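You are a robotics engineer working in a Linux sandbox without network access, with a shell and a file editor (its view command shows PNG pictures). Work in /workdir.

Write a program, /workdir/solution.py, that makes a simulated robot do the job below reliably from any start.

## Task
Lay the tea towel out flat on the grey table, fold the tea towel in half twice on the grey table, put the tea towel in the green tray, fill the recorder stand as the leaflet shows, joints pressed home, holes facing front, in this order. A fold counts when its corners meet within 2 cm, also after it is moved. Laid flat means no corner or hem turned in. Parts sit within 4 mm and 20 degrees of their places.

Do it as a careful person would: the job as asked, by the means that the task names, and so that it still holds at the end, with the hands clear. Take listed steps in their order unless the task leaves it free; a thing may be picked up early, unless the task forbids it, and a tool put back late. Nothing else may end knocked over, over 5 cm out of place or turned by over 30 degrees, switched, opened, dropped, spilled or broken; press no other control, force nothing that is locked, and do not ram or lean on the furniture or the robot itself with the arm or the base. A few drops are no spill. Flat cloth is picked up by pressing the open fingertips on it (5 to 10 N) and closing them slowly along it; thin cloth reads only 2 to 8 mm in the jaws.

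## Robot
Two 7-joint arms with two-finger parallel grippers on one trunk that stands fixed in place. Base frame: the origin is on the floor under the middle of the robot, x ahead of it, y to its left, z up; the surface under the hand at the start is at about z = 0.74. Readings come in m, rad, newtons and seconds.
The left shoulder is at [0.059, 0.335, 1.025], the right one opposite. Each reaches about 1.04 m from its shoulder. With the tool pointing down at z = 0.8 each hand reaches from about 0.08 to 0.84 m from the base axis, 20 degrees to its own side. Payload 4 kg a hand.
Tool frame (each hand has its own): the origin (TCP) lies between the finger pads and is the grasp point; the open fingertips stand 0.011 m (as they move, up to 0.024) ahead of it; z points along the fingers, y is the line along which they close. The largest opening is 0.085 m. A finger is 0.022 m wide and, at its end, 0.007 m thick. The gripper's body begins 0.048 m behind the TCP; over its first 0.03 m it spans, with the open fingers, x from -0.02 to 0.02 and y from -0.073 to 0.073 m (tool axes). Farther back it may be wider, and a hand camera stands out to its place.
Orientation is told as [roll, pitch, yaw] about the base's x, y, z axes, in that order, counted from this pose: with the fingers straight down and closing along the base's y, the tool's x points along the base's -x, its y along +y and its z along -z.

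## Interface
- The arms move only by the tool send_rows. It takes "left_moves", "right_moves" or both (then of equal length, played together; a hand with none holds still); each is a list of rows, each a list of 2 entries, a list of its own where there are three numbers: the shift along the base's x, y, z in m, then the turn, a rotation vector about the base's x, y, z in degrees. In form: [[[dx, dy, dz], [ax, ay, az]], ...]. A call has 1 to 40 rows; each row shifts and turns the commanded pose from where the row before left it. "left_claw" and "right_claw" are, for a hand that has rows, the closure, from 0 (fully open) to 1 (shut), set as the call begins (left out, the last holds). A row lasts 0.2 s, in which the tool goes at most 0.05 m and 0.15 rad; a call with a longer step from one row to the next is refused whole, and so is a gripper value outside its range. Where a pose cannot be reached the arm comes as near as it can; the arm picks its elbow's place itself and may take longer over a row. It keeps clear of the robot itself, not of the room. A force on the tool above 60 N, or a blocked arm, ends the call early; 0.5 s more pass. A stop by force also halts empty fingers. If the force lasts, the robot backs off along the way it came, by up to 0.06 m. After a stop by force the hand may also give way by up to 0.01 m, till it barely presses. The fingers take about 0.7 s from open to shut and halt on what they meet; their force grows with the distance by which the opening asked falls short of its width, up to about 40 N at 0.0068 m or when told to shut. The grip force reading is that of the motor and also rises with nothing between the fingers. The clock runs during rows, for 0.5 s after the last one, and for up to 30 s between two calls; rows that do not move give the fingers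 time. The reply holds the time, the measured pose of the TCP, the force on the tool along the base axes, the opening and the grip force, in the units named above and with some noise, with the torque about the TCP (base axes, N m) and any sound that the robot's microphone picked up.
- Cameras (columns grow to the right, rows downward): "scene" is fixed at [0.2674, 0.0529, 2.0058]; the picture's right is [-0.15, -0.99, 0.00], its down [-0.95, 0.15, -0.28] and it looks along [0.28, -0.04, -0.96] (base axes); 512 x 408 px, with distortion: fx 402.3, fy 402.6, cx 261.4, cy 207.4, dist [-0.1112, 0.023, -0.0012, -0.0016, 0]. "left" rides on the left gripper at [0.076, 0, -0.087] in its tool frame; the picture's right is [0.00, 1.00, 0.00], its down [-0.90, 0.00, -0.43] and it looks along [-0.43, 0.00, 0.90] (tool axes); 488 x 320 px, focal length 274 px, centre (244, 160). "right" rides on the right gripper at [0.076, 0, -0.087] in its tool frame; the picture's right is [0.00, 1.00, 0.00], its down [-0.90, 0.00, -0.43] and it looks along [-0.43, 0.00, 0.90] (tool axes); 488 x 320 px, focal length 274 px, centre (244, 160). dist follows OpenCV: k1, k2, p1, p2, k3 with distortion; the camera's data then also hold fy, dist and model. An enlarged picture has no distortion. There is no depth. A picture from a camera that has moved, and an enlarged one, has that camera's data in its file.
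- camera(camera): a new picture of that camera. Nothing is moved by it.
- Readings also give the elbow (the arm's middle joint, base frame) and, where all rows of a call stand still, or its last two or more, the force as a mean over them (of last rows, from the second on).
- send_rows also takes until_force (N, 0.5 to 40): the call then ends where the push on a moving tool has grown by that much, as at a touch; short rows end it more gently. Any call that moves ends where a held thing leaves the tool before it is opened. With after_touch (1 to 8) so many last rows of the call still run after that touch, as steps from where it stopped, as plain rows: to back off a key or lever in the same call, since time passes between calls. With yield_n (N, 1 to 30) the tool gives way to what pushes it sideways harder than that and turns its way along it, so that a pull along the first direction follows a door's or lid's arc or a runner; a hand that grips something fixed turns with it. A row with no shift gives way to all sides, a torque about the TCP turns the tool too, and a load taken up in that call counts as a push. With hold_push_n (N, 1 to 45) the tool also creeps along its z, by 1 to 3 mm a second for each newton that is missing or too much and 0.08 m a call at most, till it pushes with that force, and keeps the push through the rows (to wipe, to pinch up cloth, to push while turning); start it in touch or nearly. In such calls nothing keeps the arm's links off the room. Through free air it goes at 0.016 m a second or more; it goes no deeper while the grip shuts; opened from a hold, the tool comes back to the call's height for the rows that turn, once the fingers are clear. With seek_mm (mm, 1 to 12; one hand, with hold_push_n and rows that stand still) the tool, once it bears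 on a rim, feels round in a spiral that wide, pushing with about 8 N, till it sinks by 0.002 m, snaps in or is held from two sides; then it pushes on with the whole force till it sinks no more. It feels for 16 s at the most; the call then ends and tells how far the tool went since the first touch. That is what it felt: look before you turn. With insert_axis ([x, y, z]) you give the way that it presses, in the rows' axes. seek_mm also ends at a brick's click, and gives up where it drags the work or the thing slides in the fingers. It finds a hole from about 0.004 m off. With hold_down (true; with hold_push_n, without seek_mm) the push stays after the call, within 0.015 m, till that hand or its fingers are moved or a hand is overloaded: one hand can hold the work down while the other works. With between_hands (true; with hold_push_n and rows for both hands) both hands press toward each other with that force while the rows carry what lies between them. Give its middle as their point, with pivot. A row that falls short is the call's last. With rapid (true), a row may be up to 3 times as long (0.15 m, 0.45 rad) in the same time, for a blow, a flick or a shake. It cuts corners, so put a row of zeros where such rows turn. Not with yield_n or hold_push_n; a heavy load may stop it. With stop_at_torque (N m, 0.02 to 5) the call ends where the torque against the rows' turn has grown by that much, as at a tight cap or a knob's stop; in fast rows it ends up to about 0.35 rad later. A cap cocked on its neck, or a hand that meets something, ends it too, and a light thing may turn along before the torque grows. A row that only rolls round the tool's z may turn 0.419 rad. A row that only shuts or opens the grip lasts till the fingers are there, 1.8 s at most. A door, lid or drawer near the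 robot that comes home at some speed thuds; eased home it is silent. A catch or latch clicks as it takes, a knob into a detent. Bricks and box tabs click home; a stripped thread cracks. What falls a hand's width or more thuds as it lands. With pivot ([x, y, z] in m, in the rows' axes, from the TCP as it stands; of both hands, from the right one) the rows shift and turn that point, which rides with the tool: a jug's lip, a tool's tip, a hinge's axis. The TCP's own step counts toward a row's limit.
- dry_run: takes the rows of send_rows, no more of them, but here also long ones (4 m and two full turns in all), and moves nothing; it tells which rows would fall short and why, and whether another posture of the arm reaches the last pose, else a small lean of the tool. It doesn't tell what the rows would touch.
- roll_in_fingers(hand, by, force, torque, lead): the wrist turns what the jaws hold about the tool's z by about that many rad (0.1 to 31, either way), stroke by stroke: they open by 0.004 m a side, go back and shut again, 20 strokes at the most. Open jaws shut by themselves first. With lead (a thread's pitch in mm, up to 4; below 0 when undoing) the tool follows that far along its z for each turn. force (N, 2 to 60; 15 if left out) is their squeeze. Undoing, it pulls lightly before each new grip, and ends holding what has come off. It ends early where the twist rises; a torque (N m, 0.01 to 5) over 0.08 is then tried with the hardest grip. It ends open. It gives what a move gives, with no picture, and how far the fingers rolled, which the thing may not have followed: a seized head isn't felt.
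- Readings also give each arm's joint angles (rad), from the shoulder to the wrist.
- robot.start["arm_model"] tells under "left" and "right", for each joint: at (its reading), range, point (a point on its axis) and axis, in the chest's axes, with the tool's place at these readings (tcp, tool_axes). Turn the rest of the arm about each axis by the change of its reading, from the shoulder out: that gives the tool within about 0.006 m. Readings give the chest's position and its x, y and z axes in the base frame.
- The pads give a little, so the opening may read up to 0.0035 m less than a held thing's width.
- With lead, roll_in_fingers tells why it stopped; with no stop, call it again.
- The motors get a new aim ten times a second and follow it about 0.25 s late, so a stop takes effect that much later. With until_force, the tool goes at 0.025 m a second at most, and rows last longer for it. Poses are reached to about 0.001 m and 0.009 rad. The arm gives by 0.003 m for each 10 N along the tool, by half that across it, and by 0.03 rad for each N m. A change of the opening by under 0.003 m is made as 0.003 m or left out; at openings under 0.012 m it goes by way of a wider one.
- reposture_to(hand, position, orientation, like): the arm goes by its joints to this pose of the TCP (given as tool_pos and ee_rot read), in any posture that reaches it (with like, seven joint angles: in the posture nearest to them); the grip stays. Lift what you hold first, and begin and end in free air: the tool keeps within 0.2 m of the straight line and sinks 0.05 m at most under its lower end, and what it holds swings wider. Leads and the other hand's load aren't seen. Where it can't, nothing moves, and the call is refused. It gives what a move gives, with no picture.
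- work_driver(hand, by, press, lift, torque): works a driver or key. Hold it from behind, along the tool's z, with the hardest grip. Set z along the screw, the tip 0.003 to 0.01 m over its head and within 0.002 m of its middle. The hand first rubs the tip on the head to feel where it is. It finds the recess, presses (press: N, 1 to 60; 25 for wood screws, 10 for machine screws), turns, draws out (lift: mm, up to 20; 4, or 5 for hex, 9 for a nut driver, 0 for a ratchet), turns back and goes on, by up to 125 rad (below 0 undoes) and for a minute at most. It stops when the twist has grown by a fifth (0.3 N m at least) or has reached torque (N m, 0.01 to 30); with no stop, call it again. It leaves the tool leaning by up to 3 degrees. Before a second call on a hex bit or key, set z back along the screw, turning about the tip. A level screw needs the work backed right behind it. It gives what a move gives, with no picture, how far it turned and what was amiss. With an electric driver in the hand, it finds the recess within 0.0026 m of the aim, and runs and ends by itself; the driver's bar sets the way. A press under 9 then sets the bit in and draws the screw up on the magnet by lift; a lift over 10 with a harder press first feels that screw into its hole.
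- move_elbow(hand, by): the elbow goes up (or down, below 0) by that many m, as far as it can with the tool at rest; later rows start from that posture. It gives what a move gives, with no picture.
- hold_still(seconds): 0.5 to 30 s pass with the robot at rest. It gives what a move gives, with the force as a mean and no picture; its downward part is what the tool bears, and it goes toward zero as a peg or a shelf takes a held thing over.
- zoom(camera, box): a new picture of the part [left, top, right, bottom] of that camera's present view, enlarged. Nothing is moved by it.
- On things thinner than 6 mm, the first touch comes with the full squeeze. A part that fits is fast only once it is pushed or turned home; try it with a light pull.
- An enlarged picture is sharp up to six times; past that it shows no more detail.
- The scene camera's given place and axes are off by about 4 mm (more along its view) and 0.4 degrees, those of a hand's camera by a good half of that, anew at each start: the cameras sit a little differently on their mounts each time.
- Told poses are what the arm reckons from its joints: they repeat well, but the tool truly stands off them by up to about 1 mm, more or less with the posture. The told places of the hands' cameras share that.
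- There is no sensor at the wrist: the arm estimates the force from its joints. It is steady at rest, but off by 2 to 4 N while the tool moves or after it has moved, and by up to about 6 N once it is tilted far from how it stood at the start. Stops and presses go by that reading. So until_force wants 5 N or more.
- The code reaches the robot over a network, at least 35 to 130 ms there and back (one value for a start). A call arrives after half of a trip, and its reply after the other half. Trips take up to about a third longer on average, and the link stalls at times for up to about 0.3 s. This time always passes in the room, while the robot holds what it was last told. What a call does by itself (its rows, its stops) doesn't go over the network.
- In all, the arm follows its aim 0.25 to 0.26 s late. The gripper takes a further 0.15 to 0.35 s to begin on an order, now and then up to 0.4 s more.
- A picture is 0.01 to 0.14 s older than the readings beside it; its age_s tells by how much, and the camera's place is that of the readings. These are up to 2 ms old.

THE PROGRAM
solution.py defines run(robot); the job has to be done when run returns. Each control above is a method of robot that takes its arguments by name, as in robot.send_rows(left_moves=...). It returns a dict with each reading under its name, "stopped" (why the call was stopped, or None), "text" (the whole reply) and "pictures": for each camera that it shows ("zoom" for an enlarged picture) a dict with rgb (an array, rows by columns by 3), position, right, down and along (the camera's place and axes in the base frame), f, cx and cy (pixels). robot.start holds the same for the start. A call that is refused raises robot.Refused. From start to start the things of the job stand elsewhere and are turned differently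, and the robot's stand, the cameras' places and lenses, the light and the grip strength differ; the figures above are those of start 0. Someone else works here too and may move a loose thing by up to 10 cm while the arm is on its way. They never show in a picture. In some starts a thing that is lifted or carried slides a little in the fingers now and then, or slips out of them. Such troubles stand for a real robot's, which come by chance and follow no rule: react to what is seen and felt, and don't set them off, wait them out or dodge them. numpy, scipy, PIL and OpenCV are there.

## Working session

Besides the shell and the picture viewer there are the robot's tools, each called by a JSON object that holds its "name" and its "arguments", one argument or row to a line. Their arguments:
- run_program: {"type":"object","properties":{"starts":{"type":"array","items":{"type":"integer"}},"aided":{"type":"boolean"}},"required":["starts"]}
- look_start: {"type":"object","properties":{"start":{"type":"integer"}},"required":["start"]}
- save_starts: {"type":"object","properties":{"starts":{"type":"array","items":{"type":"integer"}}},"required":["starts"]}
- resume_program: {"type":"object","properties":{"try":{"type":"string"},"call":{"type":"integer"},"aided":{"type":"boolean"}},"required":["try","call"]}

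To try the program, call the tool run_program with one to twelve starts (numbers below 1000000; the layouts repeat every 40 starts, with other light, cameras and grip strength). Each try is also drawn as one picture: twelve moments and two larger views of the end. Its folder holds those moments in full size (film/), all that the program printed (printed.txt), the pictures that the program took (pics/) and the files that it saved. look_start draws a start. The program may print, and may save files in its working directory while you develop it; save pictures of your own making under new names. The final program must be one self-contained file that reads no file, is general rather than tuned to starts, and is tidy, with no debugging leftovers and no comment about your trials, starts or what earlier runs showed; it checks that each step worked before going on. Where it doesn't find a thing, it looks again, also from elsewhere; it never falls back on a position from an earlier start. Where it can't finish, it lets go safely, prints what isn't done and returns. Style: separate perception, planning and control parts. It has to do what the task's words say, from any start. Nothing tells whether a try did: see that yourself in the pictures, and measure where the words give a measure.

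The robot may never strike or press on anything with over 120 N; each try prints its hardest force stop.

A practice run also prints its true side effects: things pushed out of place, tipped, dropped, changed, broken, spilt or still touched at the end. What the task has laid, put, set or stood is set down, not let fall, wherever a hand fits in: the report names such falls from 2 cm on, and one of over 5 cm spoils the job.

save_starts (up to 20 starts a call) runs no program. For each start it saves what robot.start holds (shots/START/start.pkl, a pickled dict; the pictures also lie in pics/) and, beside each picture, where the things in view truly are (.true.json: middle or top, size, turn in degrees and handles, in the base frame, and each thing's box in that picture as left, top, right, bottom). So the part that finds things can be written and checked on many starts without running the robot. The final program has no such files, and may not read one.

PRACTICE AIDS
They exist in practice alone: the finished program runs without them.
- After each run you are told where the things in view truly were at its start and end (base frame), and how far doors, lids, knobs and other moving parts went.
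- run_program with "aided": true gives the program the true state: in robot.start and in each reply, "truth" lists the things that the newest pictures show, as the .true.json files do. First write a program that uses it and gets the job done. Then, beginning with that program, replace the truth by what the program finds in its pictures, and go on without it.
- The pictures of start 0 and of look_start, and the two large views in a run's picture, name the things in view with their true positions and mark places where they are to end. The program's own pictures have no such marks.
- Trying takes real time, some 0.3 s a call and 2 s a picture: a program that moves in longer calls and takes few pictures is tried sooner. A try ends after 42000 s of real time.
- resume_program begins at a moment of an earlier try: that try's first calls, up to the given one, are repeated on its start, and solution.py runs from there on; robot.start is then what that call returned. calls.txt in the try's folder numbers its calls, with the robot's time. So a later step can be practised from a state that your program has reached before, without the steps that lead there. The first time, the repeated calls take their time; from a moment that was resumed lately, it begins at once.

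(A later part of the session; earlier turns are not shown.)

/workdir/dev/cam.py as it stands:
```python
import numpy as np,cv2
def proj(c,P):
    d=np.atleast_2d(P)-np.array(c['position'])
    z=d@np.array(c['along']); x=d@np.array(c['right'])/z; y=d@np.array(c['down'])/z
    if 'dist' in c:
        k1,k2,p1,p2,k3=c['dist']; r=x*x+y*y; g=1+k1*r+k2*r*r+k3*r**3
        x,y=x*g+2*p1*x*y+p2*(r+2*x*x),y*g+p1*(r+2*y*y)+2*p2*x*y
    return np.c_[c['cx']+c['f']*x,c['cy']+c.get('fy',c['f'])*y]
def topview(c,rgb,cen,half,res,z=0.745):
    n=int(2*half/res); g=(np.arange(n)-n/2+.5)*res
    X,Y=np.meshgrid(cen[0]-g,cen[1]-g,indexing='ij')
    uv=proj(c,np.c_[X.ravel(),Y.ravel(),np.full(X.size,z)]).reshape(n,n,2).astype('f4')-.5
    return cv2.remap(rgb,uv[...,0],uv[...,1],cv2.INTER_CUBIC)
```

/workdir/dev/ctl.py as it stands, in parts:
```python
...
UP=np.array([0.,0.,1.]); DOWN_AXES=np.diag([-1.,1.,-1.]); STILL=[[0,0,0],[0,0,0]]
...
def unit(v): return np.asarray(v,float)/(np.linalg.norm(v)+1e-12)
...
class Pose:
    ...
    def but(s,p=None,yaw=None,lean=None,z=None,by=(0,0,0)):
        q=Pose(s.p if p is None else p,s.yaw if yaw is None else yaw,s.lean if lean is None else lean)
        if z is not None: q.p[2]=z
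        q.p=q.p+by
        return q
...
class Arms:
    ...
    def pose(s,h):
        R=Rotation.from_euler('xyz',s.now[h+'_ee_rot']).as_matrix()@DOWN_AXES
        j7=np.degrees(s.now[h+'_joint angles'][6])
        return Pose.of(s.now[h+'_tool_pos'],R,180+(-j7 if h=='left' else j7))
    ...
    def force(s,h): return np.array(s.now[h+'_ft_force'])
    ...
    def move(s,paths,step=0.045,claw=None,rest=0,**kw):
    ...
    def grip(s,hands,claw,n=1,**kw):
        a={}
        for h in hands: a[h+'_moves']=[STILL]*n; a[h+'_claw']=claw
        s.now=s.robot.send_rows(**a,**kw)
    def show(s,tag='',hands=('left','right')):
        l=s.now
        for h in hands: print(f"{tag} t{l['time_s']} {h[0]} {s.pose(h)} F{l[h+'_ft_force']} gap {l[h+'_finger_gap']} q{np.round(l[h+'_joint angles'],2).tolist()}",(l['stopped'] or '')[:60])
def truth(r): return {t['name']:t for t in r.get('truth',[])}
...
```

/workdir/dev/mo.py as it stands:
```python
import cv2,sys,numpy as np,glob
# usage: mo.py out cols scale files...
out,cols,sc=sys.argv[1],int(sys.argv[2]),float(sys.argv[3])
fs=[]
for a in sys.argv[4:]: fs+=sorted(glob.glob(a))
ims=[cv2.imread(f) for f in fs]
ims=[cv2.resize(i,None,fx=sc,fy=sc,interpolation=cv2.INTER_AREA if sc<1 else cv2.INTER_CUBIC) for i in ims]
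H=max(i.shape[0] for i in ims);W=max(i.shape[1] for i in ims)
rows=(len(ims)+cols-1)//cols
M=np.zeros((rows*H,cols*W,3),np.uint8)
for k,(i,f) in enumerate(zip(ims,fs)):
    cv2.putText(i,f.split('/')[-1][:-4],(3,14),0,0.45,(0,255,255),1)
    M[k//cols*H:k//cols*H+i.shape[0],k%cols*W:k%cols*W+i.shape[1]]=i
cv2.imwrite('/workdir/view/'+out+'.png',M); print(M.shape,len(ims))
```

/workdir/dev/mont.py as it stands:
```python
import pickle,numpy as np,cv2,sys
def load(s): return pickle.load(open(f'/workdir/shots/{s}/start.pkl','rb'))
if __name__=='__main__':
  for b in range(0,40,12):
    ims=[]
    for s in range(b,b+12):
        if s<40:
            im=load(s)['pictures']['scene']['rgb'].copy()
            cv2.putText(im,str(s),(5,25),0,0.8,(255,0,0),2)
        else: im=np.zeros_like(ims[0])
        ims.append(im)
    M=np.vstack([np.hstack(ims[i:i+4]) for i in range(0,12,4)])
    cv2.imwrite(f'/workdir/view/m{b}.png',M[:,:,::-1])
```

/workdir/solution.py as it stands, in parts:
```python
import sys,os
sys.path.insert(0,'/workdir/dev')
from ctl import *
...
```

```bash
cd /workdir; ls runs; for d in runs/0{08,09,10}*; do echo $d; cat $d/printed.txt | cut -c1-190; done
```

```text
002_start1
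004_start1
005_start1
006_start1
007_start1
008_start1
008_start16
008_start7
runs/008_start1
start t0.0 l [0.4529 0.0791 1.0635] yaw 0.1 lean [0. 0.] F[0.0, 0.0, 0.0] gap 0.0853 q[0.33, 0.4, -0.36, 1.32, 0.14, 1.44, 2.45] 
start t0.0 r [ 0.4892 -0.4038  1.0647] yaw 0.0 lean [0.1 0. ] F[0.0, 0.0, 0.0] gap 0.0853 q[0.56, 0.44, 1.14, 1.46, -0.4, 1.49, -2.57] 
survey t5.8 l [0.5488 0.2    1.1488] yaw 180.1 lean [24.8  0. ] F[-0.6, 0.0, -0.7] gap 0.0853 q[0.48, 0.16, 0.17, 1.45, 0.12, 1.13, -0.35] 
survey t5.8 r [ 0.5492 -0.2008  1.1504] yaw 180.1 lean [25.  -0.1] F[0.6, -0.1, -0.1] gap 0.0853 q[0.72, 0.16, 0.47, 1.45, 0.05, 1.12, -0.29] 
over t8.9 l [0.6333 0.0758 0.7688] yaw 186.5 lean [0.1 0. ] F[0.3, 1.3, 0.6] gap 0.0472 q[0.47, 1.02, 0.13, 1.1, -0.13, 1.02, -0.45] 
push t10.3 l [0.6338 0.0758 0.7623] yaw 186.4 lean [ 0.2 -0.4] F[-1.7, 0.9, 5.6] gap 0.0476 q[0.47, 1.03, 0.12, 1.11, -0.13, 1.0, -0.45] 
cl t11.9 l [0.6346 0.0741 0.7653] yaw 186.4 lean [ 0.6 -0.3] F[0.8, -0.2, 8.1] gap 0.0239 q[0.47, 1.02, 0.12, 1.11, -0.13, 1.0, -0.45] 
cl t17.6 l [0.6343 0.0751 0.7655] yaw 186.6 lean [ 0.5 -0.2] F[0.2, -1.3, 7.0] gap 0.0028 q[0.47, 1.02, 0.13, 1.11, -0.13, 1.0, -0.45] 
   towel [[0.527, -0.063, 0.773], [0.603, -0.026, 0.741], [0.763, -0.1, 0.759], [0.632, 0.077, 0.761]] 0.3 0.795 {}
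over t23.2 r [ 0.7462 -0.0894  0.7677] yaw 239.0 lean [-0.   0.2] F[-0.3, -1.2, 0.8] gap 0.0472 q[0.42, 1.4, 0.74, 0.28, -0.73, 1.53, 0.8] 
push t24.6 r [ 0.7467 -0.0896  0.7629] yaw 239.0 lean [-0.   0.4] F[-0.8, -1.2, 5.2] gap 0.0476 q[0.42, 1.4, 0.73, 0.3, -0.73, 1.52, 0.8] 
cl t26.1 r [ 0.746  -0.0878  0.7656] yaw 239.1 lean [0.  0.3] F[-0.4, 0.6, 6.7] gap 0.0248 q[0.42, 1.4, 0.74, 0.3, -0.73, 1.52, 0.8] 
cl t28.5 r [ 0.7462 -0.088   0.7658] yaw 239.1 lean [0.3 0.3] F[-0.4, 1.6, 6.9] gap 0.0028 q[0.43, 1.39, 0.73, 0.31, -0.72, 1.51, 0.81] 
   towel [[0.527, -0.064, 0.774], [0.603, -0.026, 0.741], [0.745, -0.091, 0.773], [0.632, 0.077, 0.761]] 0.29 0.795 {}
real 135.86765146255493
up t31.9 l [0.6324 0.0764 0.8678] yaw 186.6 lean [ 0.3 -0.1] F[-0.6, 1.5, 0.7] gap 0.0028 q[0.47, 0.9, 0.13, 1.03, -0.11, 1.21, -0.47] 
up t31.9 r [ 0.7437 -0.0907  0.8487] yaw 239.2 lean [ 0.3 -0.2] F[-0.5, -1.3, 1.5] gap 0.0028 q[0.35, 1.37, 0.76, 0.03, -0.75, 1.75, 0.7] 
   towel [[0.525, 0.007, 0.741], [0.603, -0.026, 0.741], [0.743, -0.092, 0.836], [0.631, 0.077, 0.843]] 0.31 0.86 {}
w0.100 t34.0 l [0.645  0.0819 0.9085] yaw 186.6 lean [ 0.3 -0.1] F[0.1, 0.3, 0.0] gap 0.0028 q[0.45, 0.89, 0.14, 0.91, -0.11, 1.34, -0.46] 
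w0.100 t34.0 r [ 0.7393 -0.0912  0.8803] yaw 239.2 lean [0.6 0.2] F[0.4, -1.0, -0.4] gap 0.0028 q[0.35, 1.32, 0.83, 0.04, -0.82, 1.78, 0.71] 
w0.105 t35.7 l [0.6558 0.0866 0.9423] yaw 186.6 lean [ 0.3 -0.1] F[-1.2, 1.3, 0.2] gap 0.0028 q[0.43, 0.9, 0.14, 0.79, -0.11, 1.46, -0.45] 
w0.105 t35.7 r [ 0.7366 -0.0915  0.8992] yaw 239.2 lean [0.9 0.4] F[0.6, -0.1, 1.5] gap 0.0028 q[0.35, 1.3, 0.84, 0.03, -0.84, 1.81, 0.7] 
w0.110 t37.7 l [0.6664 0.0926 0.9767] yaw 186.6 lean [ 0.3 -0.1] F[0.8, 0.1, 0.4] gap 0.0028 q[0.41, 0.92, 0.14, 0.63, -0.11, 1.59, -0.44] 
w0.110 t37.7 r [ 0.7333 -0.0932  0.9193] yaw 239.2 lean [1.2 0.5] F[0.6, -0.3, 0.3] gap 0.0028 q[0.35, 1.27, 0.9, 0.03, -0.89, 1.83, 0.7] 
w0.115 t39.8 l [0.6757 0.0978 1.006 ] yaw 186.6 lean [ 0.3 -0.1] F[1.1, -0.4, -0.9] gap 0.0028 q[0.39, 0.96, 0.14, 0.44, -0.12, 1.73, -0.44] 
w0.115 t39.8 r [ 0.7302 -0.0946  0.9379] yaw 239.2 lean [1.6 0.6] F[0.5, -1.1, -0.5] gap 0.0028 q[0.36, 1.24, 0.96, 0.04, -0.95, 1.85, 0.71] 
w0.120 t41.6 l [0.6841 0.1043 1.0334] yaw 186.6 lean [ 0.2 -0.1] F[-0.7, -0.1, -0.1] gap 0.0028 q[0.35, 1.09, 0.14, 0.08, -0.14, 1.97, -0.45] 
w0.120 t41.6 r [ 0.7283 -0.0959  0.9484] yaw 239.2 lean [1.9 0.8] F[-0.4, 0.3, -0.9] gap 0.0028 q[0.35, 1.23, 0.96, 0.02, -0.95, 1.86, 0.7] 
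w0.125 t43.5 l [0.6839 0.1041 1.0343] yaw 186.6 lean [ 0.1 -0.1] F[-0.8, -0.4, 0.1] gap 0.0028 q[0.35, 1.1, 0.14, 0.04, -0.14, 2.0, -0.46] 
w0.125 t43.5 r [ 0.726  -0.0976  0.9577] yaw 239.2 lean [2.  0.7] F[0.3, -0.4, -1.9] gap 0.0028 q[0.35, 1.22, 0.96, 0.02, -0.95, 1.88, 0.7] 
w0.130 t45.1 l [0.6838 0.1053 1.0346] yaw 186.6 lean [ 0.2 -0.1] F[0.0, -0.1, 0.3] gap 0.0028 q[0.35, 1.1, 0.14, 0.03, -0.14, 2.0, -0.46] 
w0.130 t45.1 r [ 0.725  -0.0985  0.9668] yaw 238.8 lean [2.4 0.6] F[-0.8, 0.1, -2.7] gap 0.0028 q[0.35, 1.2, 0.96, 0.03, -0.95, 1.88, 0.7] 
   towel [[0.52, 0.004, 0.741], [0.635, 0.009, 0.741], [0.725, -0.1, 0.954], [0.683, 0.105, 1.01]] 0.28 1.027 {}
real 243.9197814464569
runs/008_start16
start t0.0 l [0.3736 0.0455 1.0365] yaw 0.0 lean [0. 0.] F[0.0, 0.0, 0.0] gap 0.0851 q[0.66, 0.29, -0.1, 1.54, 0.03, 1.31, 2.38] 
start t0.0 r [ 0.4973 -0.4271  0.995 ] yaw 0.1 lean [0. 0.] F[0.0, 0.0, 0.0] gap 0.0851 q[0.49, 0.55, 1.14, 1.59, -0.51, 1.34, -2.43] 
survey t5.8 l [0.5503 0.1989 1.1512] yaw 179.9 lean [24.7 -0.3] F[1.6, -0.3, 1.3] gap 0.0851 q[0.72, 0.17, 0.46, 1.44, 0.04, 1.13, -0.28] 
survey t5.8 r [ 0.5496 -0.2007  1.1516] yaw 180.0 lean [25.1 -0.1] F[-0.4, 0.1, -0.4] gap 0.0851 q[0.74, 0.16, 0.48, 1.45, 0.05, 1.13, -0.29] 
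over t8.7 l [0.5295 0.1195 0.7682] yaw 215.0 lean [-0.   0.2] F[1.2, 0.7, 0.1] gap 0.0472 q[0.64, 0.84, 0.37, 1.61, -0.39, 0.77, -0.72] 
push t10.1 l [0.5306 0.1178 0.7627] yaw 214.9 lean [ 0.4 -0.1] F[1.8, 1.4, 6.7] gap 0.0479 q[0.64, 0.84, 0.36, 1.62, -0.39, 0.75, -0.71] 
cl t11.7 l [0.5323 0.1172 0.7658] yaw 214.8 lean [ 0.7 -0.1] F[3.5, -0.4, 7.1] gap 0.0241 q[0.64, 0.84, 0.36, 1.61, -0.39, 0.75, -0.71] 
cl t17.5 l [0.5315 0.1182 0.766 ] yaw 214.7 lean [0.4 0.4] F[3.0, 0.7, 6.1] gap 0.0026 q[0.65, 0.84, 0.36, 1.61, -0.38, 0.76, -0.72] 
   towel [[0.516, -0.066, 0.748], [0.569, 0.002, 0.741], [0.758, 0.087, 0.767], [0.527, 0.119, 0.762]] 0.33 0.793 {}
over t22.1 r [0.7017 0.0262 0.9058] yaw 124.4 lean [5.  0.3] F[-0.3, 2.4, -1.4] gap 0.0472 q[0.53, 1.29, 0.51, 0.04, -0.46, 1.74, -1.48] 
push t23.5 r [0.7028 0.0264 0.8917] yaw 124.4 lean [4.9 0.3] F[1.5, 1.5, -1.2] gap 0.0472 q[0.56, 1.25, 0.51, 0.18, -0.45, 1.65, -1.44] 
cl t24.9 r [0.7035 0.0271 0.8852] yaw 124.5 lean [4.8 0.3] F[0.3, 1.8, -1.1] gap 0.0244 q[0.56, 1.26, 0.51, 0.19, -0.45, 1.64, -1.44] 
cl t26.3 r [0.7044 0.0261 0.8811] yaw 124.4 lean [4.8 0.2] F[0.1, 0.5, -1.3] gap 0.0 q[0.57, 1.25, 0.51, 0.22, -0.45, 1.62, -1.43] 
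   towel [[0.516, -0.066, 0.748], [0.569, 0.002, 0.741], [0.758, 0.087, 0.767], [0.528, 0.119, 0.762]] 0.33 0.793 {}
real 129.31794500350952
up t30.3 l [0.5292 0.12   0.9231] yaw 214.8 lean [0.1 0.2] F[0.6, 1.0, -0.2] gap 0.0026 q[0.68, 0.61, 0.44, 1.46, -0.27, 1.13, -0.81] 
up t30.3 r [0.7028 0.0258 0.914 ] yaw 124.0 lean [5.4 0.4] F[-1.3, 0.2, -0.1] gap 0.0 q[0.53, 1.28, 0.52, 0.03, -0.47, 1.75, -1.48] 
   towel [[0.516, -0.066, 0.748], [0.569, 0.002, 0.741], [0.736, 0.161, 0.741], [0.528, 0.119, 0.9]] 0.32 0.916 {}
w0.100 t32.3 l [0.5563 0.1259 0.955 ] yaw 214.8 lean [0.1 0.3] F[2.0, -0.5, -0.5] gap 0.0026 q[0.64, 0.63, 0.44, 1.32, -0.26, 1.26, -0.79] 
w0.100 t32.3 r [0.7019 0.0188 0.9358] yaw 124.1 lean [5.8 0.5] F[-1.9, -1.0, -1.4] gap 0.0 q[0.52, 1.25, 0.61, 0.03, -0.56, 1.78, -1.47] 
w0.105 t33.6 l [0.5844 0.1336 0.9878] yaw 214.8 lean [-0.   0.3] F[1.1, 0.6, -0.1] gap 0.0026 q[0.58, 0.66, 0.44, 1.14, -0.27, 1.39, -0.78] 
w0.105 t33.6 r [0.7024 0.0142 0.9476] yaw 124.2 lean [6.1 0.6] F[-0.7, 0.2, -1.3] gap 0.0 q[0.52, 1.23, 0.62, 0.04, -0.57, 1.78, -1.46] 
w0.110 t35.6 l [0.6111 0.1412 1.0199] yaw 214.8 lean [0.1 0.3] F[0.9, 0.8, 0.0] gap 0.0026 q[0.52, 0.71, 0.44, 0.95, -0.28, 1.54, -0.77] 
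w0.110 t35.6 r [0.7014 0.0106 0.9582] yaw 124.2 lean [6.3 0.8] F[-0.7, 0.3, 0.2] gap 0.0 q[0.52, 1.22, 0.64, 0.03, -0.59, 1.8, -1.46] 
w0.115 t37.2 l [0.6329 0.1489 1.0457] yaw 214.8 lean [0.1 0.3] F[1.2, -0.7, -0.2] gap 0.0026 q[0.46, 0.76, 0.44, 0.76, -0.3, 1.67, -0.77] 
w0.115 t37.2 r [0.7016 0.0068 0.9672] yaw 124.3 lean [6.6 0.9] F[-1.0, 0.2, -0.9] gap 0.0 q[0.51, 1.21, 0.64, 0.02, -0.59, 1.81, -1.46] 
w0.120 t38.7 l [0.6499 0.156  1.0664] yaw 214.8 lean [-0.   0.3] F[1.4, -0.2, -1.8] gap 0.0026 q[0.4, 0.83, 0.43, 0.56, -0.31, 1.79, -0.78] 
w0.120 t38.7 r [0.7014 0.0032 0.9755] yaw 124.3 lean [6.6 0.9] F[-2.4, 0.9, -0.6] gap 0.0 q[0.5, 1.2, 0.64, 0.02, -0.59, 1.82, -1.45] 
w0.125 t40.3 l [0.6645 0.1621 1.0837] yaw 214.8 lean [0.1 0.3] F[1.9, 0.2, -0.7] gap 0.0026 q[0.33, 0.92, 0.41, 0.3, -0.35, 1.95, -0.81] 
w0.125 t40.3 r [ 0.701  -0.0023  0.9869] yaw 124.4 lean [6.9 1.3] F[-1.0, -0.4, -0.4] gap 0.0 q[0.5, 1.18, 0.64, 0.03, -0.6, 1.83, -1.44] 
w0.130 t42.2 l [0.6704 0.1657 1.0906] yaw 214.8 lean [0.1 0.2] F[1.0, 0.0, -1.5] gap 0.0026 q[0.28, 1.0, 0.4, 0.08, -0.38, 2.07, -0.85] 
w0.130 t42.2 r [ 0.7005 -0.0068  0.9961] yaw 124.3 lean [7.  1.4] F[-1.4, 0.1, 0.4] gap 0.0 q[0.5, 1.16, 0.66, 0.04, -0.62, 1.83, -1.43] 
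   towel [[0.546, 0.118, 0.741], [0.585, 0.075, 0.741], [0.716, 0.142, 0.827], [0.669, 0.165, 1.067]] 0.17 1.083 {}
real 224.17633652687073
runs/008_start7
start t0.0 l [0.4526 0.0813 1.063 ] yaw 0.1 lean [0. 0.] F[0.0, 0.0, 0.0] gap 0.0853 q[0.34, 0.4, -0.35, 1.33, 0.13, 1.44, 2.46] 
start t0.0 r [ 0.5207 -0.4148  1.0249] yaw 0.1 lean [0.1 0. ] F[0.0, 0.0, 0.0] gap 0.0853 q[0.48, 0.56, 1.13, 1.45, -0.51, 1.44, -2.49] 
survey t5.8 l [0.5484 0.2007 1.1487] yaw 180.1 lean [24.8  0.2] F[-0.9, -1.9, 0.2] gap 0.0853 q[0.49, 0.16, 0.18, 1.45, 0.12, 1.13, -0.35] 
survey t5.8 r [ 0.5497 -0.1986  1.1499] yaw 180.0 lean [25.1  0.1] F[-1.0, 0.6, -2.0] gap 0.0853 q[0.72, 0.16, 0.46, 1.46, 0.05, 1.12, -0.3] 
over t9.0 l [0.5687 0.0797 0.7684] yaw 204.7 lean [ 0.5 -0. ] F[1.2, 0.7, 1.6] gap 0.0473 q[0.55, 0.9, 0.17, 1.4, -0.17, 0.85, -0.76] 
push t10.4 l [0.5687 0.0796 0.763 ] yaw 204.7 lean [ 0.5 -0.1] F[-0.2, 0.5, 4.9] gap 0.0473 q[0.55, 0.91, 0.17, 1.4, -0.18, 0.84, -0.76] 
cl t11.8 l [0.5698 0.0781 0.7657] yaw 204.7 lean [ 0.5 -0.5] F[1.3, -1.5, 7.7] gap 0.0235 q[0.55, 0.91, 0.16, 1.4, -0.18, 0.84, -0.75] 
cl t14.0 l [0.5703 0.0786 0.766 ] yaw 204.4 lean [ 0.3 -0.4] F[0.8, -1.0, 7.3] gap 0.0025 q[0.54, 0.91, 0.16, 1.39, -0.18, 0.85, -0.75] 
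   towel [[0.504, -0.058, 0.755], [0.571, 0.001, 0.741], [0.763, -0.039, 0.741], [0.568, 0.08, 0.761]] 0.29 0.796 {}
over t18.8 r [ 0.7301 -0.0457  0.8685] yaw 252.9 lean [ 1.8 -0.1] F[-0.6, -0.6, 0.2] gap 0.0473 q[0.41, 1.34, 0.12, 0.04, -0.1, 1.73, 0.87] 
push t20.2 r [ 0.7306 -0.0454  0.858 ] yaw 252.9 lean [ 1.8 -0.1] F[-1.8, -0.9, -0.6] gap 0.0473 q[0.41, 1.31, 0.12, 0.15, -0.1, 1.66, 0.88] 
cl t21.6 r [ 0.7305 -0.0452  0.8539] yaw 252.9 lean [ 1.8 -0.1] F[-2.9, -0.5, -0.1] gap 0.024 q[0.42, 1.31, 0.12, 0.18, -0.1, 1.63, 0.88] 
cl t23.0 r [ 0.7307 -0.0454  0.8498] yaw 252.9 lean [ 1.8 -0.1] F[-1.0, -1.1, 0.6] gap 0.0 q[0.42, 1.3, 0.12, 0.19, -0.1, 1.62, 0.88] 
   towel [[0.504, -0.058, 0.755], [0.571, 0.001, 0.741], [0.763, -0.039, 0.741], [0.568, 0.08, 0.761]] 0.29 0.796 {}
real 100.22036719322205
up t26.8 l [0.5688 0.0802 0.8958] yaw 204.4 lean [-0.  -0.2] F[-0.4, -0.9, -0.4] gap 0.0025 q[0.55, 0.73, 0.19, 1.28, -0.14, 1.14, -0.78] 
up t26.8 r [ 0.7285 -0.0468  0.8872] yaw 252.9 lean [2.3 0. ] F[-1.5, -0.7, -1.3] gap 0.0 q[0.41, 1.32, 0.19, 0.03, -0.17, 1.76, 0.87] 
   towel [[0.505, -0.057, 0.753], [0.571, 0.001, 0.741], [0.773, 0.024, 0.743], [0.568, 0.08, 0.871]] 0.28 0.887 {}
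w0.100 t28.7 l [0.5905 0.0881 0.9314] yaw 204.5 lean [-0.1 -0.2] F[-0.5, -0.8, 0.4] gap 0.0025 q[0.52, 0.74, 0.19, 1.14, -0.14, 1.27, -0.76] 
w0.100 t28.7 r [ 0.7268 -0.0488  0.9057] yaw 252.9 lean [2.6 0.3] F[-1.1, 1.7, -0.5] gap 0.0 q[0.4, 1.29, 0.18, 0.04, -0.17, 1.77, 0.88] 
w0.105 t31.1 l [0.6119 0.0971 0.9676] yaw 204.4 lean [-0.1 -0.2] F[0.1, -0.5, 0.9] gap 0.0025 q[0.48, 0.76, 0.2, 0.99, -0.14, 1.4, -0.74] 
w0.105 t31.1 r [ 0.724  -0.0513  0.9247] yaw 252.9 lean [2.9 0.5] F[-0.8, 1.1, -1.7] gap 0.0 q[0.4, 1.27, 0.25, 0.03, -0.24, 1.8, 0.88] 
w0.110 t33.4 l [0.6293 0.1051 0.9977] yaw 204.5 lean [-0.1 -0.2] F[-0.2, -0.7, 0.7] gap 0.0025 q[0.45, 0.79, 0.2, 0.84, -0.14, 1.53, -0.73] 
w0.110 t33.4 r [ 0.7214 -0.0539  0.9441] yaw 252.9 lean [3.4 0.5] F[-3.0, -0.9, -1.4] gap 0.0 q[0.41, 1.23, 0.38, 0.04, -0.36, 1.82, 0.88] 
w0.115 t35.0 l [0.6483 0.1149 1.0287] yaw 204.5 lean [-0.1 -0.2] F[-0.2, -1.1, 0.9] gap 0.0025 q[0.4, 0.84, 0.2, 0.63, -0.15, 1.68, -0.72] 
w0.115 t35.0 r [ 0.7196 -0.0558  0.9534] yaw 252.9 lean [3.5 0.6] F[-0.3, -0.7, -0.4] gap 0.0 q[0.4, 1.22, 0.38, 0.04, -0.36, 1.83, 0.88] 
w0.120 t37.0 l [0.6622 0.1227 1.0533] yaw 204.4 lean [-0.1 -0.2] F[-0.6, -1.0, 0.6] gap 0.0025 q[0.37, 0.91, 0.2, 0.4, -0.16, 1.83, -0.71] 
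w0.120 t37.0 r [ 0.7188 -0.0578  0.9628] yaw 252.9 lean [3.8 0.9] F[-2.5, 0.4, -1.5] gap 0.0 q[0.41, 1.19, 0.38, 0.07, -0.36, 1.82, 0.9] 
w0.125 t38.9 l [0.6729 0.1304 1.0719] yaw 204.4 lean [ 0.2 -0.2] F[-0.1, -0.8, 1.2] gap 0.0025 q[0.31, 1.05, 0.19, 0.04, -0.19, 2.06, -0.74] 
w0.125 t38.9 r [ 0.7172 -0.0604  0.9714] yaw 252.9 lean [3.8 1. ] F[-1.8, -0.7, -1.2] gap 0.0 q[0.4, 1.19, 0.38, 0.05, -0.36, 1.84, 0.89] 
w0.130 t40.2 l [0.6733 0.1312 1.0729] yaw 204.4 lean [ 0.4 -0.2] F[0.5, -0.8, 1.3] gap 0.0025 q[0.31, 1.05, 0.19, 0.02, -0.19, 2.06, -0.74] 
w0.130 t40.2 r [ 0.7166 -0.0623  0.9789] yaw 252.8 lean [4.1 1.1] F[-1.2, 1.9, -1.8] gap 0.0 q[0.39, 1.19, 0.38, 0.02, -0.36, 1.86, 0.89] 
   towel [[0.526, 0.05, 0.741], [0.593, 0.066, 0.741], [0.737, 0.178, 0.805], [0.672, 0.131, 1.048]] 0.17 1.065 {}
real 211.25007820129395
runs/009*
runs/010*cat: 'runs/009*/printed.txt': No such file or directory
cat: 'runs/010*/printed.txt': No such file or directory
```

```bash
cd /workdir
cat > dev/tru.py <<'E'
import json,numpy as np
def things(s):
    d={}
    for c in ['scene','left','right']:
        d.update({t['name']:t for t in json.load(open(f'/workdir/shots/{s%40}/pics/000_{c}.true.json'))['things']})
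    return d
E
python3 - <<'E'
import sys; sys.path.insert(0,'/workdir/dev')
from tru import *; import cv2
from scipy.ndimage import distance_transform_edt as edt
res=0.005
def R(a): a=np.radians(a); return np.array([[np.cos(a),-np.sin(a)],[np.sin(a),np.cos(a)]])
def rect(c,sz,yaw): return np.array(c[:2])+(np.array([[1,1],[1,-1],[-1,-1],[-1,1]])*np.array(sz[:2])/2)@R(yaw).T
def px(P): return np.round((np.asarray(P)[...,::-1]+[0.9,0])/res).astype(np.int32)
ims=[]
for s in range(40):
    d=things(s); T=d.get('grey table')
    if T is None: print(s,'no table'); continue
    m=np.zeros((240,360),np.uint8); cv2.fillPoly(m,[px(rect(T['top'],T['size'],T['yaw']))],1)
    L=d.get('leaflet'); rel=''
    if L: rel=np.round(R(-T['yaw']-90)@(np.array(L['centre'][:2])-T['top'][:2]),3),L['yaw']-T['yaw']
    else: L=dict(centre=np.array(T['top'][:2])+R(T['yaw']+90)@[0.2,-0.28],size=[.42,.193],yaw=T['yaw'])
    tr=d.get('green tray') or dict(centre=d['towel tray']['top'],size=[.225,.28],yaw=d['towel tray']['yaw'])
    for t in (L,tr,d['recorder stand'],d['drying board']): cv2.fillPoly(m,[px(rect(t['centre'],t['size'],t['yaw']))],0)
    D=(edt(m)-edt(1-m))*res
    g=np.array([(u,v) for u in np.linspace(-.18,.18,13) for v in np.linspace(-.125,.125,9)])
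    C=np.array([(x,y) for x in np.arange(.4,.85,.01) for y in np.arange(-.2,.35,.01)])
    out=[]
    for rng in (range(-40,41,5),range(50,131,5)):
        best=(-1,)
        for a in rng:
            P=px(C[:,None]+g@R(a).T); c=D[np.clip(P[...,1],0,239),P[...,0]].min(1); k=c.argmax()
            if c[k]>best[0]: best=(round(c[k],3),a,np.round(C[k],2).tolist())
        out.append(best)
    print(s,[(float(o[0]),)+o[1:] for o in out],rel)
E
```

```text
0 [(0.03, 10, [0.78, 0.1]), (-0.015, 50, [0.76, 0.06])] 
1 [(0.03, -5, [0.63, 0.03]), (0.025, 85, [0.58, 0.0])] 
2 [(0.025, -15, [0.55, -0.05]), (0.03, 85, [0.8, 0.1])] 
3 [(0.056, 5, [0.61, 0.09]), (0.035, 95, [0.73, 0.06])] (array([ 0.207, -0.362]), -3.0)
4 [(0.049, 15, [0.58, 0.14]), (0.03, 85, [0.76, 0.23])] (array([ 0.182, -0.302]), 2.0)
5 [(0.015, 5, [0.72, 0.0]), (-0.011, 50, [0.84, 0.0])] (array([ 0.196, -0.32 ]), -4.0)
6 [(0.051, 10, [0.58, 0.14]), (0.018, 50, [0.65, 0.15])] (array([ 0.213, -0.335]), 0.0)
7 [(0.045, -5, [0.8, 0.0]), (0.025, 110, [0.81, 0.03])] (array([ 0.208, -0.349]), -1.0)
8 [(0.045, 10, [0.72, 0.12]), (0.005, 55, [0.83, 0.18])] 
9 [(0.036, 5, [0.55, 0.08]), (0.03, 75, [0.73, 0.12])] (array([ 0.193, -0.358]), 4.0)
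10 [(0.046, 20, [0.67, 0.03]), (0.005, 50, [0.73, 0.02])] 
11 [(0.015, 5, [0.6, 0.17]), (-0.015, 50, [0.75, 0.18])] 
12 [(0.041, 20, [0.65, 0.1]), (0.014, 55, [0.66, 0.05])] 
13 [(0.027, 10, [0.66, 0.05]), (0.018, 110, [0.69, 0.04])] (array([ 0.206, -0.326]), 1.0)
14 [(0.03, -15, [0.62, 0.06]), (-0.007, 80, [0.6, 0.05])] 
15 [(0.049, 15, [0.68, 0.11]), (0.01, 55, [0.66, 0.06])] (array([ 0.201, -0.295]), -2.0)
16 no table
17 [(0.032, -20, [0.68, 0.06]), (0.005, 70, [0.61, 0.06])] 
18 [(0.029, -5, [0.54, -0.11]), (0.014, 95, [0.55, -0.08])] 
19 [(0.011, 5, [0.66, -0.06]), (0.005, 85, [0.83, 0.02])] 
20 [(0.018, 0, [0.47, 0.04]), (0.005, 85, [0.75, 0.16])] (array([ 0.212, -0.234]), 2.0)
21 [(0.065, -10, [0.59, 0.06]), (0.038, 130, [0.6, 0.02])] (array([ 0.212, -0.352]), -1.0)
22 [(0.007, 10, [0.51, 0.12]), (-0.025, 105, [0.41, -0.01])] (array([ 0.199, -0.274]), 6.0)
23 [(0.06, 5, [0.76, 0.11]), (0.016, 55, [0.69, 0.07])] (array([ 0.192, -0.309]), 7.0)
24 [(0.034, 10, [0.66, 0.09]), (0.007, 50, [0.71, 0.12])] 
25 [(0.014, 20, [0.47, 0.16]), (-0.01, 105, [0.73, 0.21])] (array([ 0.217, -0.359]), 0.0)
26 [(0.021, -5, [0.55, 0.01]), (-0.011, 80, [0.49, 0.0])] (array([ 0.203, -0.234]), 0.0)
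27 no table
28 [(0.056, 10, [0.63, 0.13]), (0.029, 85, [0.57, 0.14])] (array([ 0.209, -0.308]), -4.0)
29 [(0.043, 5, [0.71, 0.14]), (0.01, 85, [0.81, 0.16])] 
30 [(0.04, -5, [0.68, 0.16]), (0.025, 75, [0.63, 0.16])] 
31 [(0.032, -15, [0.55, -0.06]), (0.016, 80, [0.54, -0.08])] (array([ 0.192, -0.289]), -7.0)
32 [(0.015, -5, [0.7, 0.01]), (-0.01, 80, [0.56, 0.01])] (array([ 0.211, -0.362]), 0.0)
33 [(0.035, 15, [0.57, 0.2]), (-0.01, 50, [0.64, 0.18])] 
34 [(0.04, -20, [0.62, 0.13]), (0.025, 90, [0.53, 0.09])] 
35 [(0.05, -5, [0.8, -0.08]), (0.015, 95, [0.84, -0.07])] (array([ 0.215, -0.359]), 0.0)
36 [(0.02, -15, [0.51, 0.06]), (0.01, 85, [0.74, 0.19])] 
37 [(0.027, 10, [0.71, 0.14]), (-0.015, 50, [0.82, 0.11])] 
38 [(0.07, 10, [0.63, 0.12]), (0.035, 90, [0.56, 0.1])] (array([ 0.175, -0.334]), -10.0)
39 [(0.011, 0, [0.55, 0.09]), (-0.016, 90, [0.47, 0.08])] 
```

```bash
cd /workdir; cat >> dev/ctl.py <<'E'
SHOULDER={'left':np.array([0.06,0.335,1.025]),'right':np.array([0.06,-0.335,1.025])}
UPPER,FORE,HAND=0.421,0.314,0.31
def in_reach(h,q,far=0.71,bend=108.):
    z=q.R[:,2]; w=q.p-HAND*z-SHOULDER[h]; d=np.linalg.norm(w)
    if d>far or d<0.27: return False
    u=w/d; up=unit(UP-u[2]*u); a=(UPPER**2-FORE**2+d*d)/(2*d)
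    fore=unit(w-(a*u+np.sqrt(max(UPPER**2-a*a,0))*up))
    return np.degrees(np.arccos(fore@z))<bend
def leaned(h,q,way=None,least=0):
    way=unit((q.p-SHOULDER[h])[:2]) if way is None else way
    for k in np.arange(least,80,1.):
        if in_reach(h,q.but(lean=way*k)): break
    return q.but(lean=way*k)
LOG=open('log.txt','a') if __import__('os').path.exists('.link') else None
def log(*a): print(*a,file=LOG,flush=True)
def _show(s,tag='',hands=('left','right')):
    l=s.now
    log(f"{tag} t{l['time_s']} "+' | '.join(f"{h[0]} {np.round(s.pose(h).p,3)} y{s.pose(h).yaw:.0f} l{np.round(s.pose(h).lean)} F{l[h+'_ft_force']} g{l[h+'_finger_gap']}" for h in hands),(l['stopped'] or '')[:40])
Arms.show=_show
def tw(r):
    t=truth(r).get('tea towel')
    if t: log('   towel',t['own_corners'],t['lies_open'],t['top_z'],{k:v for k,v in t.items() if k not in('name','centre','corners','own_corners','lies_open','top_z')} or '')
    return t
E
cat > solution.py <<'E'
import sys,os
sys.path.insert(0,'/workdir/dev')
from ctl import *
def both(x,y,w,z,yaw=(180,180),least=0): return {'left':leaned('left',Pose([x,y+w,z],yaw[0]),least=least),'right':leaned('right',Pose([x,y-w,z],yaw[1]),least=least)}
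def run(robot):
    a=Arms(robot); y0=0.01
    L,R=a.pose('left'),a.pose('right'); up=both(0.7,y0,0.085,1.15)
    a.move({'left':[leaned('left',L.but(z=0.9)),up['left']],'right':[leaned('right',R.but(z=0.9)),up['right']]},step=0.035); a.show('up')
    tw(robot.camera(camera='scene')); robot.camera(camera='left')
    for k in range(8):
        w=0.1+0.004*k
        a.move(both(0.7,y0,w,1.15),rest=2); a.show('w%.3f'%w)
        if abs(a.force('left')[1]-a.force('right')[1])>12: break
    tw(robot.camera(camera='scene')); robot.camera(camera='left')
    w-=0.008
    a.move(both(0.84,y0,w,1.12),step=0.02); a.show()
    tw(robot.camera(camera='scene'))
    way=[both(0.84,y0,w,1.095),both(0.76,y0,w,1.06),both(0.5,y0,w,0.80),both(0.46,y0,w,0.772)]
    a.move({h:[q[h] for q in way] for h in way[0]},step=0.02); a.show()
    tw(robot.camera(camera='scene')); robot.camera(camera='left')
    a.grip(['left','right'],0.5); a.show()
    tw(robot.camera(camera='scene')); robot.camera(camera='left')
    a.move(both(0.46,y0,w,0.85)); 
    a.move(both(0.55,y0,0.15,1.1,least=20),claw=0); 
    tw(robot.camera(camera='left'));robot.camera(camera='right')
E
```

```text
(no output)
```

{"name": "resume_program", "arguments": {
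  "try": "runs/008_start1",
  "call": 15,
  "aided": true
}}

```text
start 1: the program ran to its end; ended at 57 s after 25 calls; force stops 0; side effects: none; picture: runs/009_start1/film.png
truly, at the start (base frame, m): tea towel middle [0.645, -0.029, 0.756], its own corners [[0.527, -0.063, 0.772], [0.603, -0.026, 0.741], [0.762, -0.101, 0.758], [0.63, 0.097, 0.741]], 29% lying open; grey table top [0.724, -0.016, 0.74], turned -88.0 degrees; towel tray top [0.657, 0.32, 0.744], turned -91.0 degrees; recorder stand middle [0.624, -0.255, 0.765], turned -87.0 degrees; cleaning rod middle [0.773, -0.402, 0.855], turned -81.0 degrees; cream foot joint middle [0.571, -0.372, 0.781], turned -81.0 degrees; red foot joint middle [0.518, -0.449, 0.781], turned -81.0 degrees; blue foot joint middle [0.508, -0.382, 0.781], turned -81.0 degrees; cream middle joint middle [0.645, -0.429, 0.835], turned -81.0 degrees; cream head joint middle [0.697, -0.352, 0.811], turned -81.0 degrees; red middle joint middle [0.708, -0.419, 0.835], turned -81.0 degrees; red head joint middle [0.634, -0.362, 0.811], turned -81.0 degrees; blue middle joint middle [0.761, -0.342, 0.835], turned -81.0 degrees; blue head joint middle [0.582, -0.439, 0.811], turned -81.0 degrees; drying board middle [0.64, -0.395, 0.759], turned -81.0 degrees; green tray middle [0.657, 0.32, 0.755], turned -91.0 degrees
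truly, at the end (base frame, m): tea towel middle [0.618, 0.014, 0.744], its own corners [[0.79, 0.177, 0.741], [0.809, -0.116, 0.741], [0.438, -0.111, 0.749], [0.474, 0.141, 0.748]], 81% lying open; grey table top [0.724, -0.016, 0.74], turned -88.0 degrees; towel tray top [0.657, 0.32, 0.744], turned -91.0 degrees; recorder stand middle [0.624, -0.255, 0.765], turned -87.0 degrees; cleaning rod middle [0.773, -0.402, 0.855], turned -81.0 degrees; cream foot joint middle [0.571, -0.372, 0.781], turned -81.0 degrees; red foot joint middle [0.518, -0.449, 0.781], turned -81.0 degrees; blue foot joint middle [0.508, -0.382, 0.781], turned -81.0 degrees; cream middle joint middle [0.645, -0.429, 0.835], turned -81.0 degrees; cream head joint middle [0.697, -0.352, 0.811], turned -81.0 degrees; red middle joint middle [0.708, -0.419, 0.835], turned -81.0 degrees; red head joint middle [0.634, -0.362, 0.811], turned -81.0 degrees; blue middle joint middle [0.761, -0.342, 0.835], turned -81.0 degrees; blue head joint middle [0.582, -0.439, 0.811], turned -81.0 degrees; green tray middle [0.657, 0.32, 0.755], turned -91.0 degrees; drying board middle [0.64, -0.395, 0.759], turned -81.0 degrees
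```

```bash
cd /workdir; d=$(ls -d runs/* | tail -1); cat $d/log.txt; python3 dev/mo.py a 4 0.85 "$d/pics/*.png"
```

```text
up t33.1 l [0.7   0.095 1.15 ] y180 l[19. -7.] F[0.6, 0.9, 0.7] g0.0028 | r [ 0.7   -0.076  1.15 ] y180 l[20.  9.] F[-1.0, -0.5, -2.0] g0.0024 
   towel [[0.655, 0.093, 0.77], [0.654, -0.077, 0.813], [0.702, -0.074, 1.137], [0.707, 0.093, 1.126]] 0.12 1.158 
w0.100 t34.4 l [0.7  0.11 1.15] y180 l[19. -7.] F[1.6, 1.2, -0.7] g0.0028 | r [ 0.7  -0.09  1.15] y180 l[20.  8.] F[0.0, 0.2, 0.6] g0.0024 
w0.104 t35.6 l [0.7   0.113 1.15 ] y180 l[19. -6.] F[0.9, 2.0, -0.7] g0.0028 | r [ 0.7   -0.094  1.15 ] y180 l[19.  7.] F[0.8, -0.2, 0.7] g0.0024 
w0.108 t36.8 l [0.7   0.118 1.15 ] y180 l[19. -7.] F[0.3, 1.0, -0.7] g0.0028 | r [ 0.7   -0.098  1.151] y180 l[20.  8.] F[0.2, -0.3, -0.7] g0.0024 
w0.112 t38.0 l [0.7   0.122 1.15 ] y180 l[18. -6.] F[1.3, -0.4, 0.2] g0.0028 | r [ 0.7   -0.102  1.15 ] y180 l[19.  7.] F[0.4, -0.3, 0.1] g0.0024 
w0.116 t39.2 l [0.7   0.126 1.149] y180 l[18. -6.] F[0.5, 0.0, 0.4] g0.0028 | r [ 0.701 -0.106  1.15 ] y180 l[19.  7.] F[-1.6, 0.8, -0.8] g0.0024 
w0.120 t40.3 l [0.7   0.129 1.151] y180 l[18. -6.] F[1.0, -1.9, -0.1] g0.0028 | r [ 0.699 -0.109  1.15 ] y180 l[19.  7.] F[-1.8, 1.8, -1.3] g0.0028 
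w0.124 t41.5 l [0.699 0.132 1.15 ] y180 l[18. -6.] F[0.1, -4.9, -1.0] g0.0028 | r [ 0.7   -0.113  1.151] y180 l[19.  7.] F[-0.1, 3.2, -1.9] g0.0028 
w0.128 t42.7 l [0.699 0.136 1.15 ] y180 l[19. -6.] F[1.3, -6.8, -1.0] g0.0028 | r [ 0.699 -0.116  1.149] y180 l[19.  6.] F[-0.3, 6.7, -1.5] g0.0028 
   towel [[0.674, 0.128, 0.769], [0.732, -0.138, 0.801], [0.701, -0.114, 1.136], [0.706, 0.134, 1.126]] 0.08 1.158 
 t45.0 l [0.841 0.133 1.12 ] y180 l[35. -9.] F[1.2, -2.3, -0.5] g0.0028 | r [ 0.841 -0.114  1.122] y179 l[37. 10.] F[-0.8, 2.5, 0.2] g0.0024 
   towel [[0.874, 0.127, 0.742], [0.86, -0.145, 0.787], [0.847, -0.111, 1.11], [0.854, 0.13, 1.099]] 0.09 1.136 
 t51.5 l [0.46  0.132 0.772] y180 l[0. 0.] F[0.2, -1.8, 0.9] g0.0028 | r [ 0.46  -0.111  0.772] y180 l[0. 0.] F[0.6, 1.7, -0.8] g0.0024 
   towel [[0.791, 0.177, 0.741], [0.809, -0.116, 0.741], [0.457, -0.111, 0.76], [0.459, 0.132, 0.747]] 0.78 0.777 
 t53.4 l [0.46  0.132 0.772] y180 l[0. 0.] F[0.9, 0.0, 0.1] g0.0428 | r [ 0.46  -0.112  0.771] y180 l[0. 0.] F[0.8, -0.4, -1.9] g0.0424 
   towel [[0.79, 0.177, 0.741], [0.809, -0.116, 0.741], [0.439, -0.109, 0.751], [0.474, 0.141, 0.748]] 0.81 0.773 
   towel [[0.79, 0.177, 0.741], [0.809, -0.116, 0.741], [0.438, -0.111, 0.749], [0.474, 0.141, 0.748]] 0.81 0.771 
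(1041, 1740, 3) 12
```

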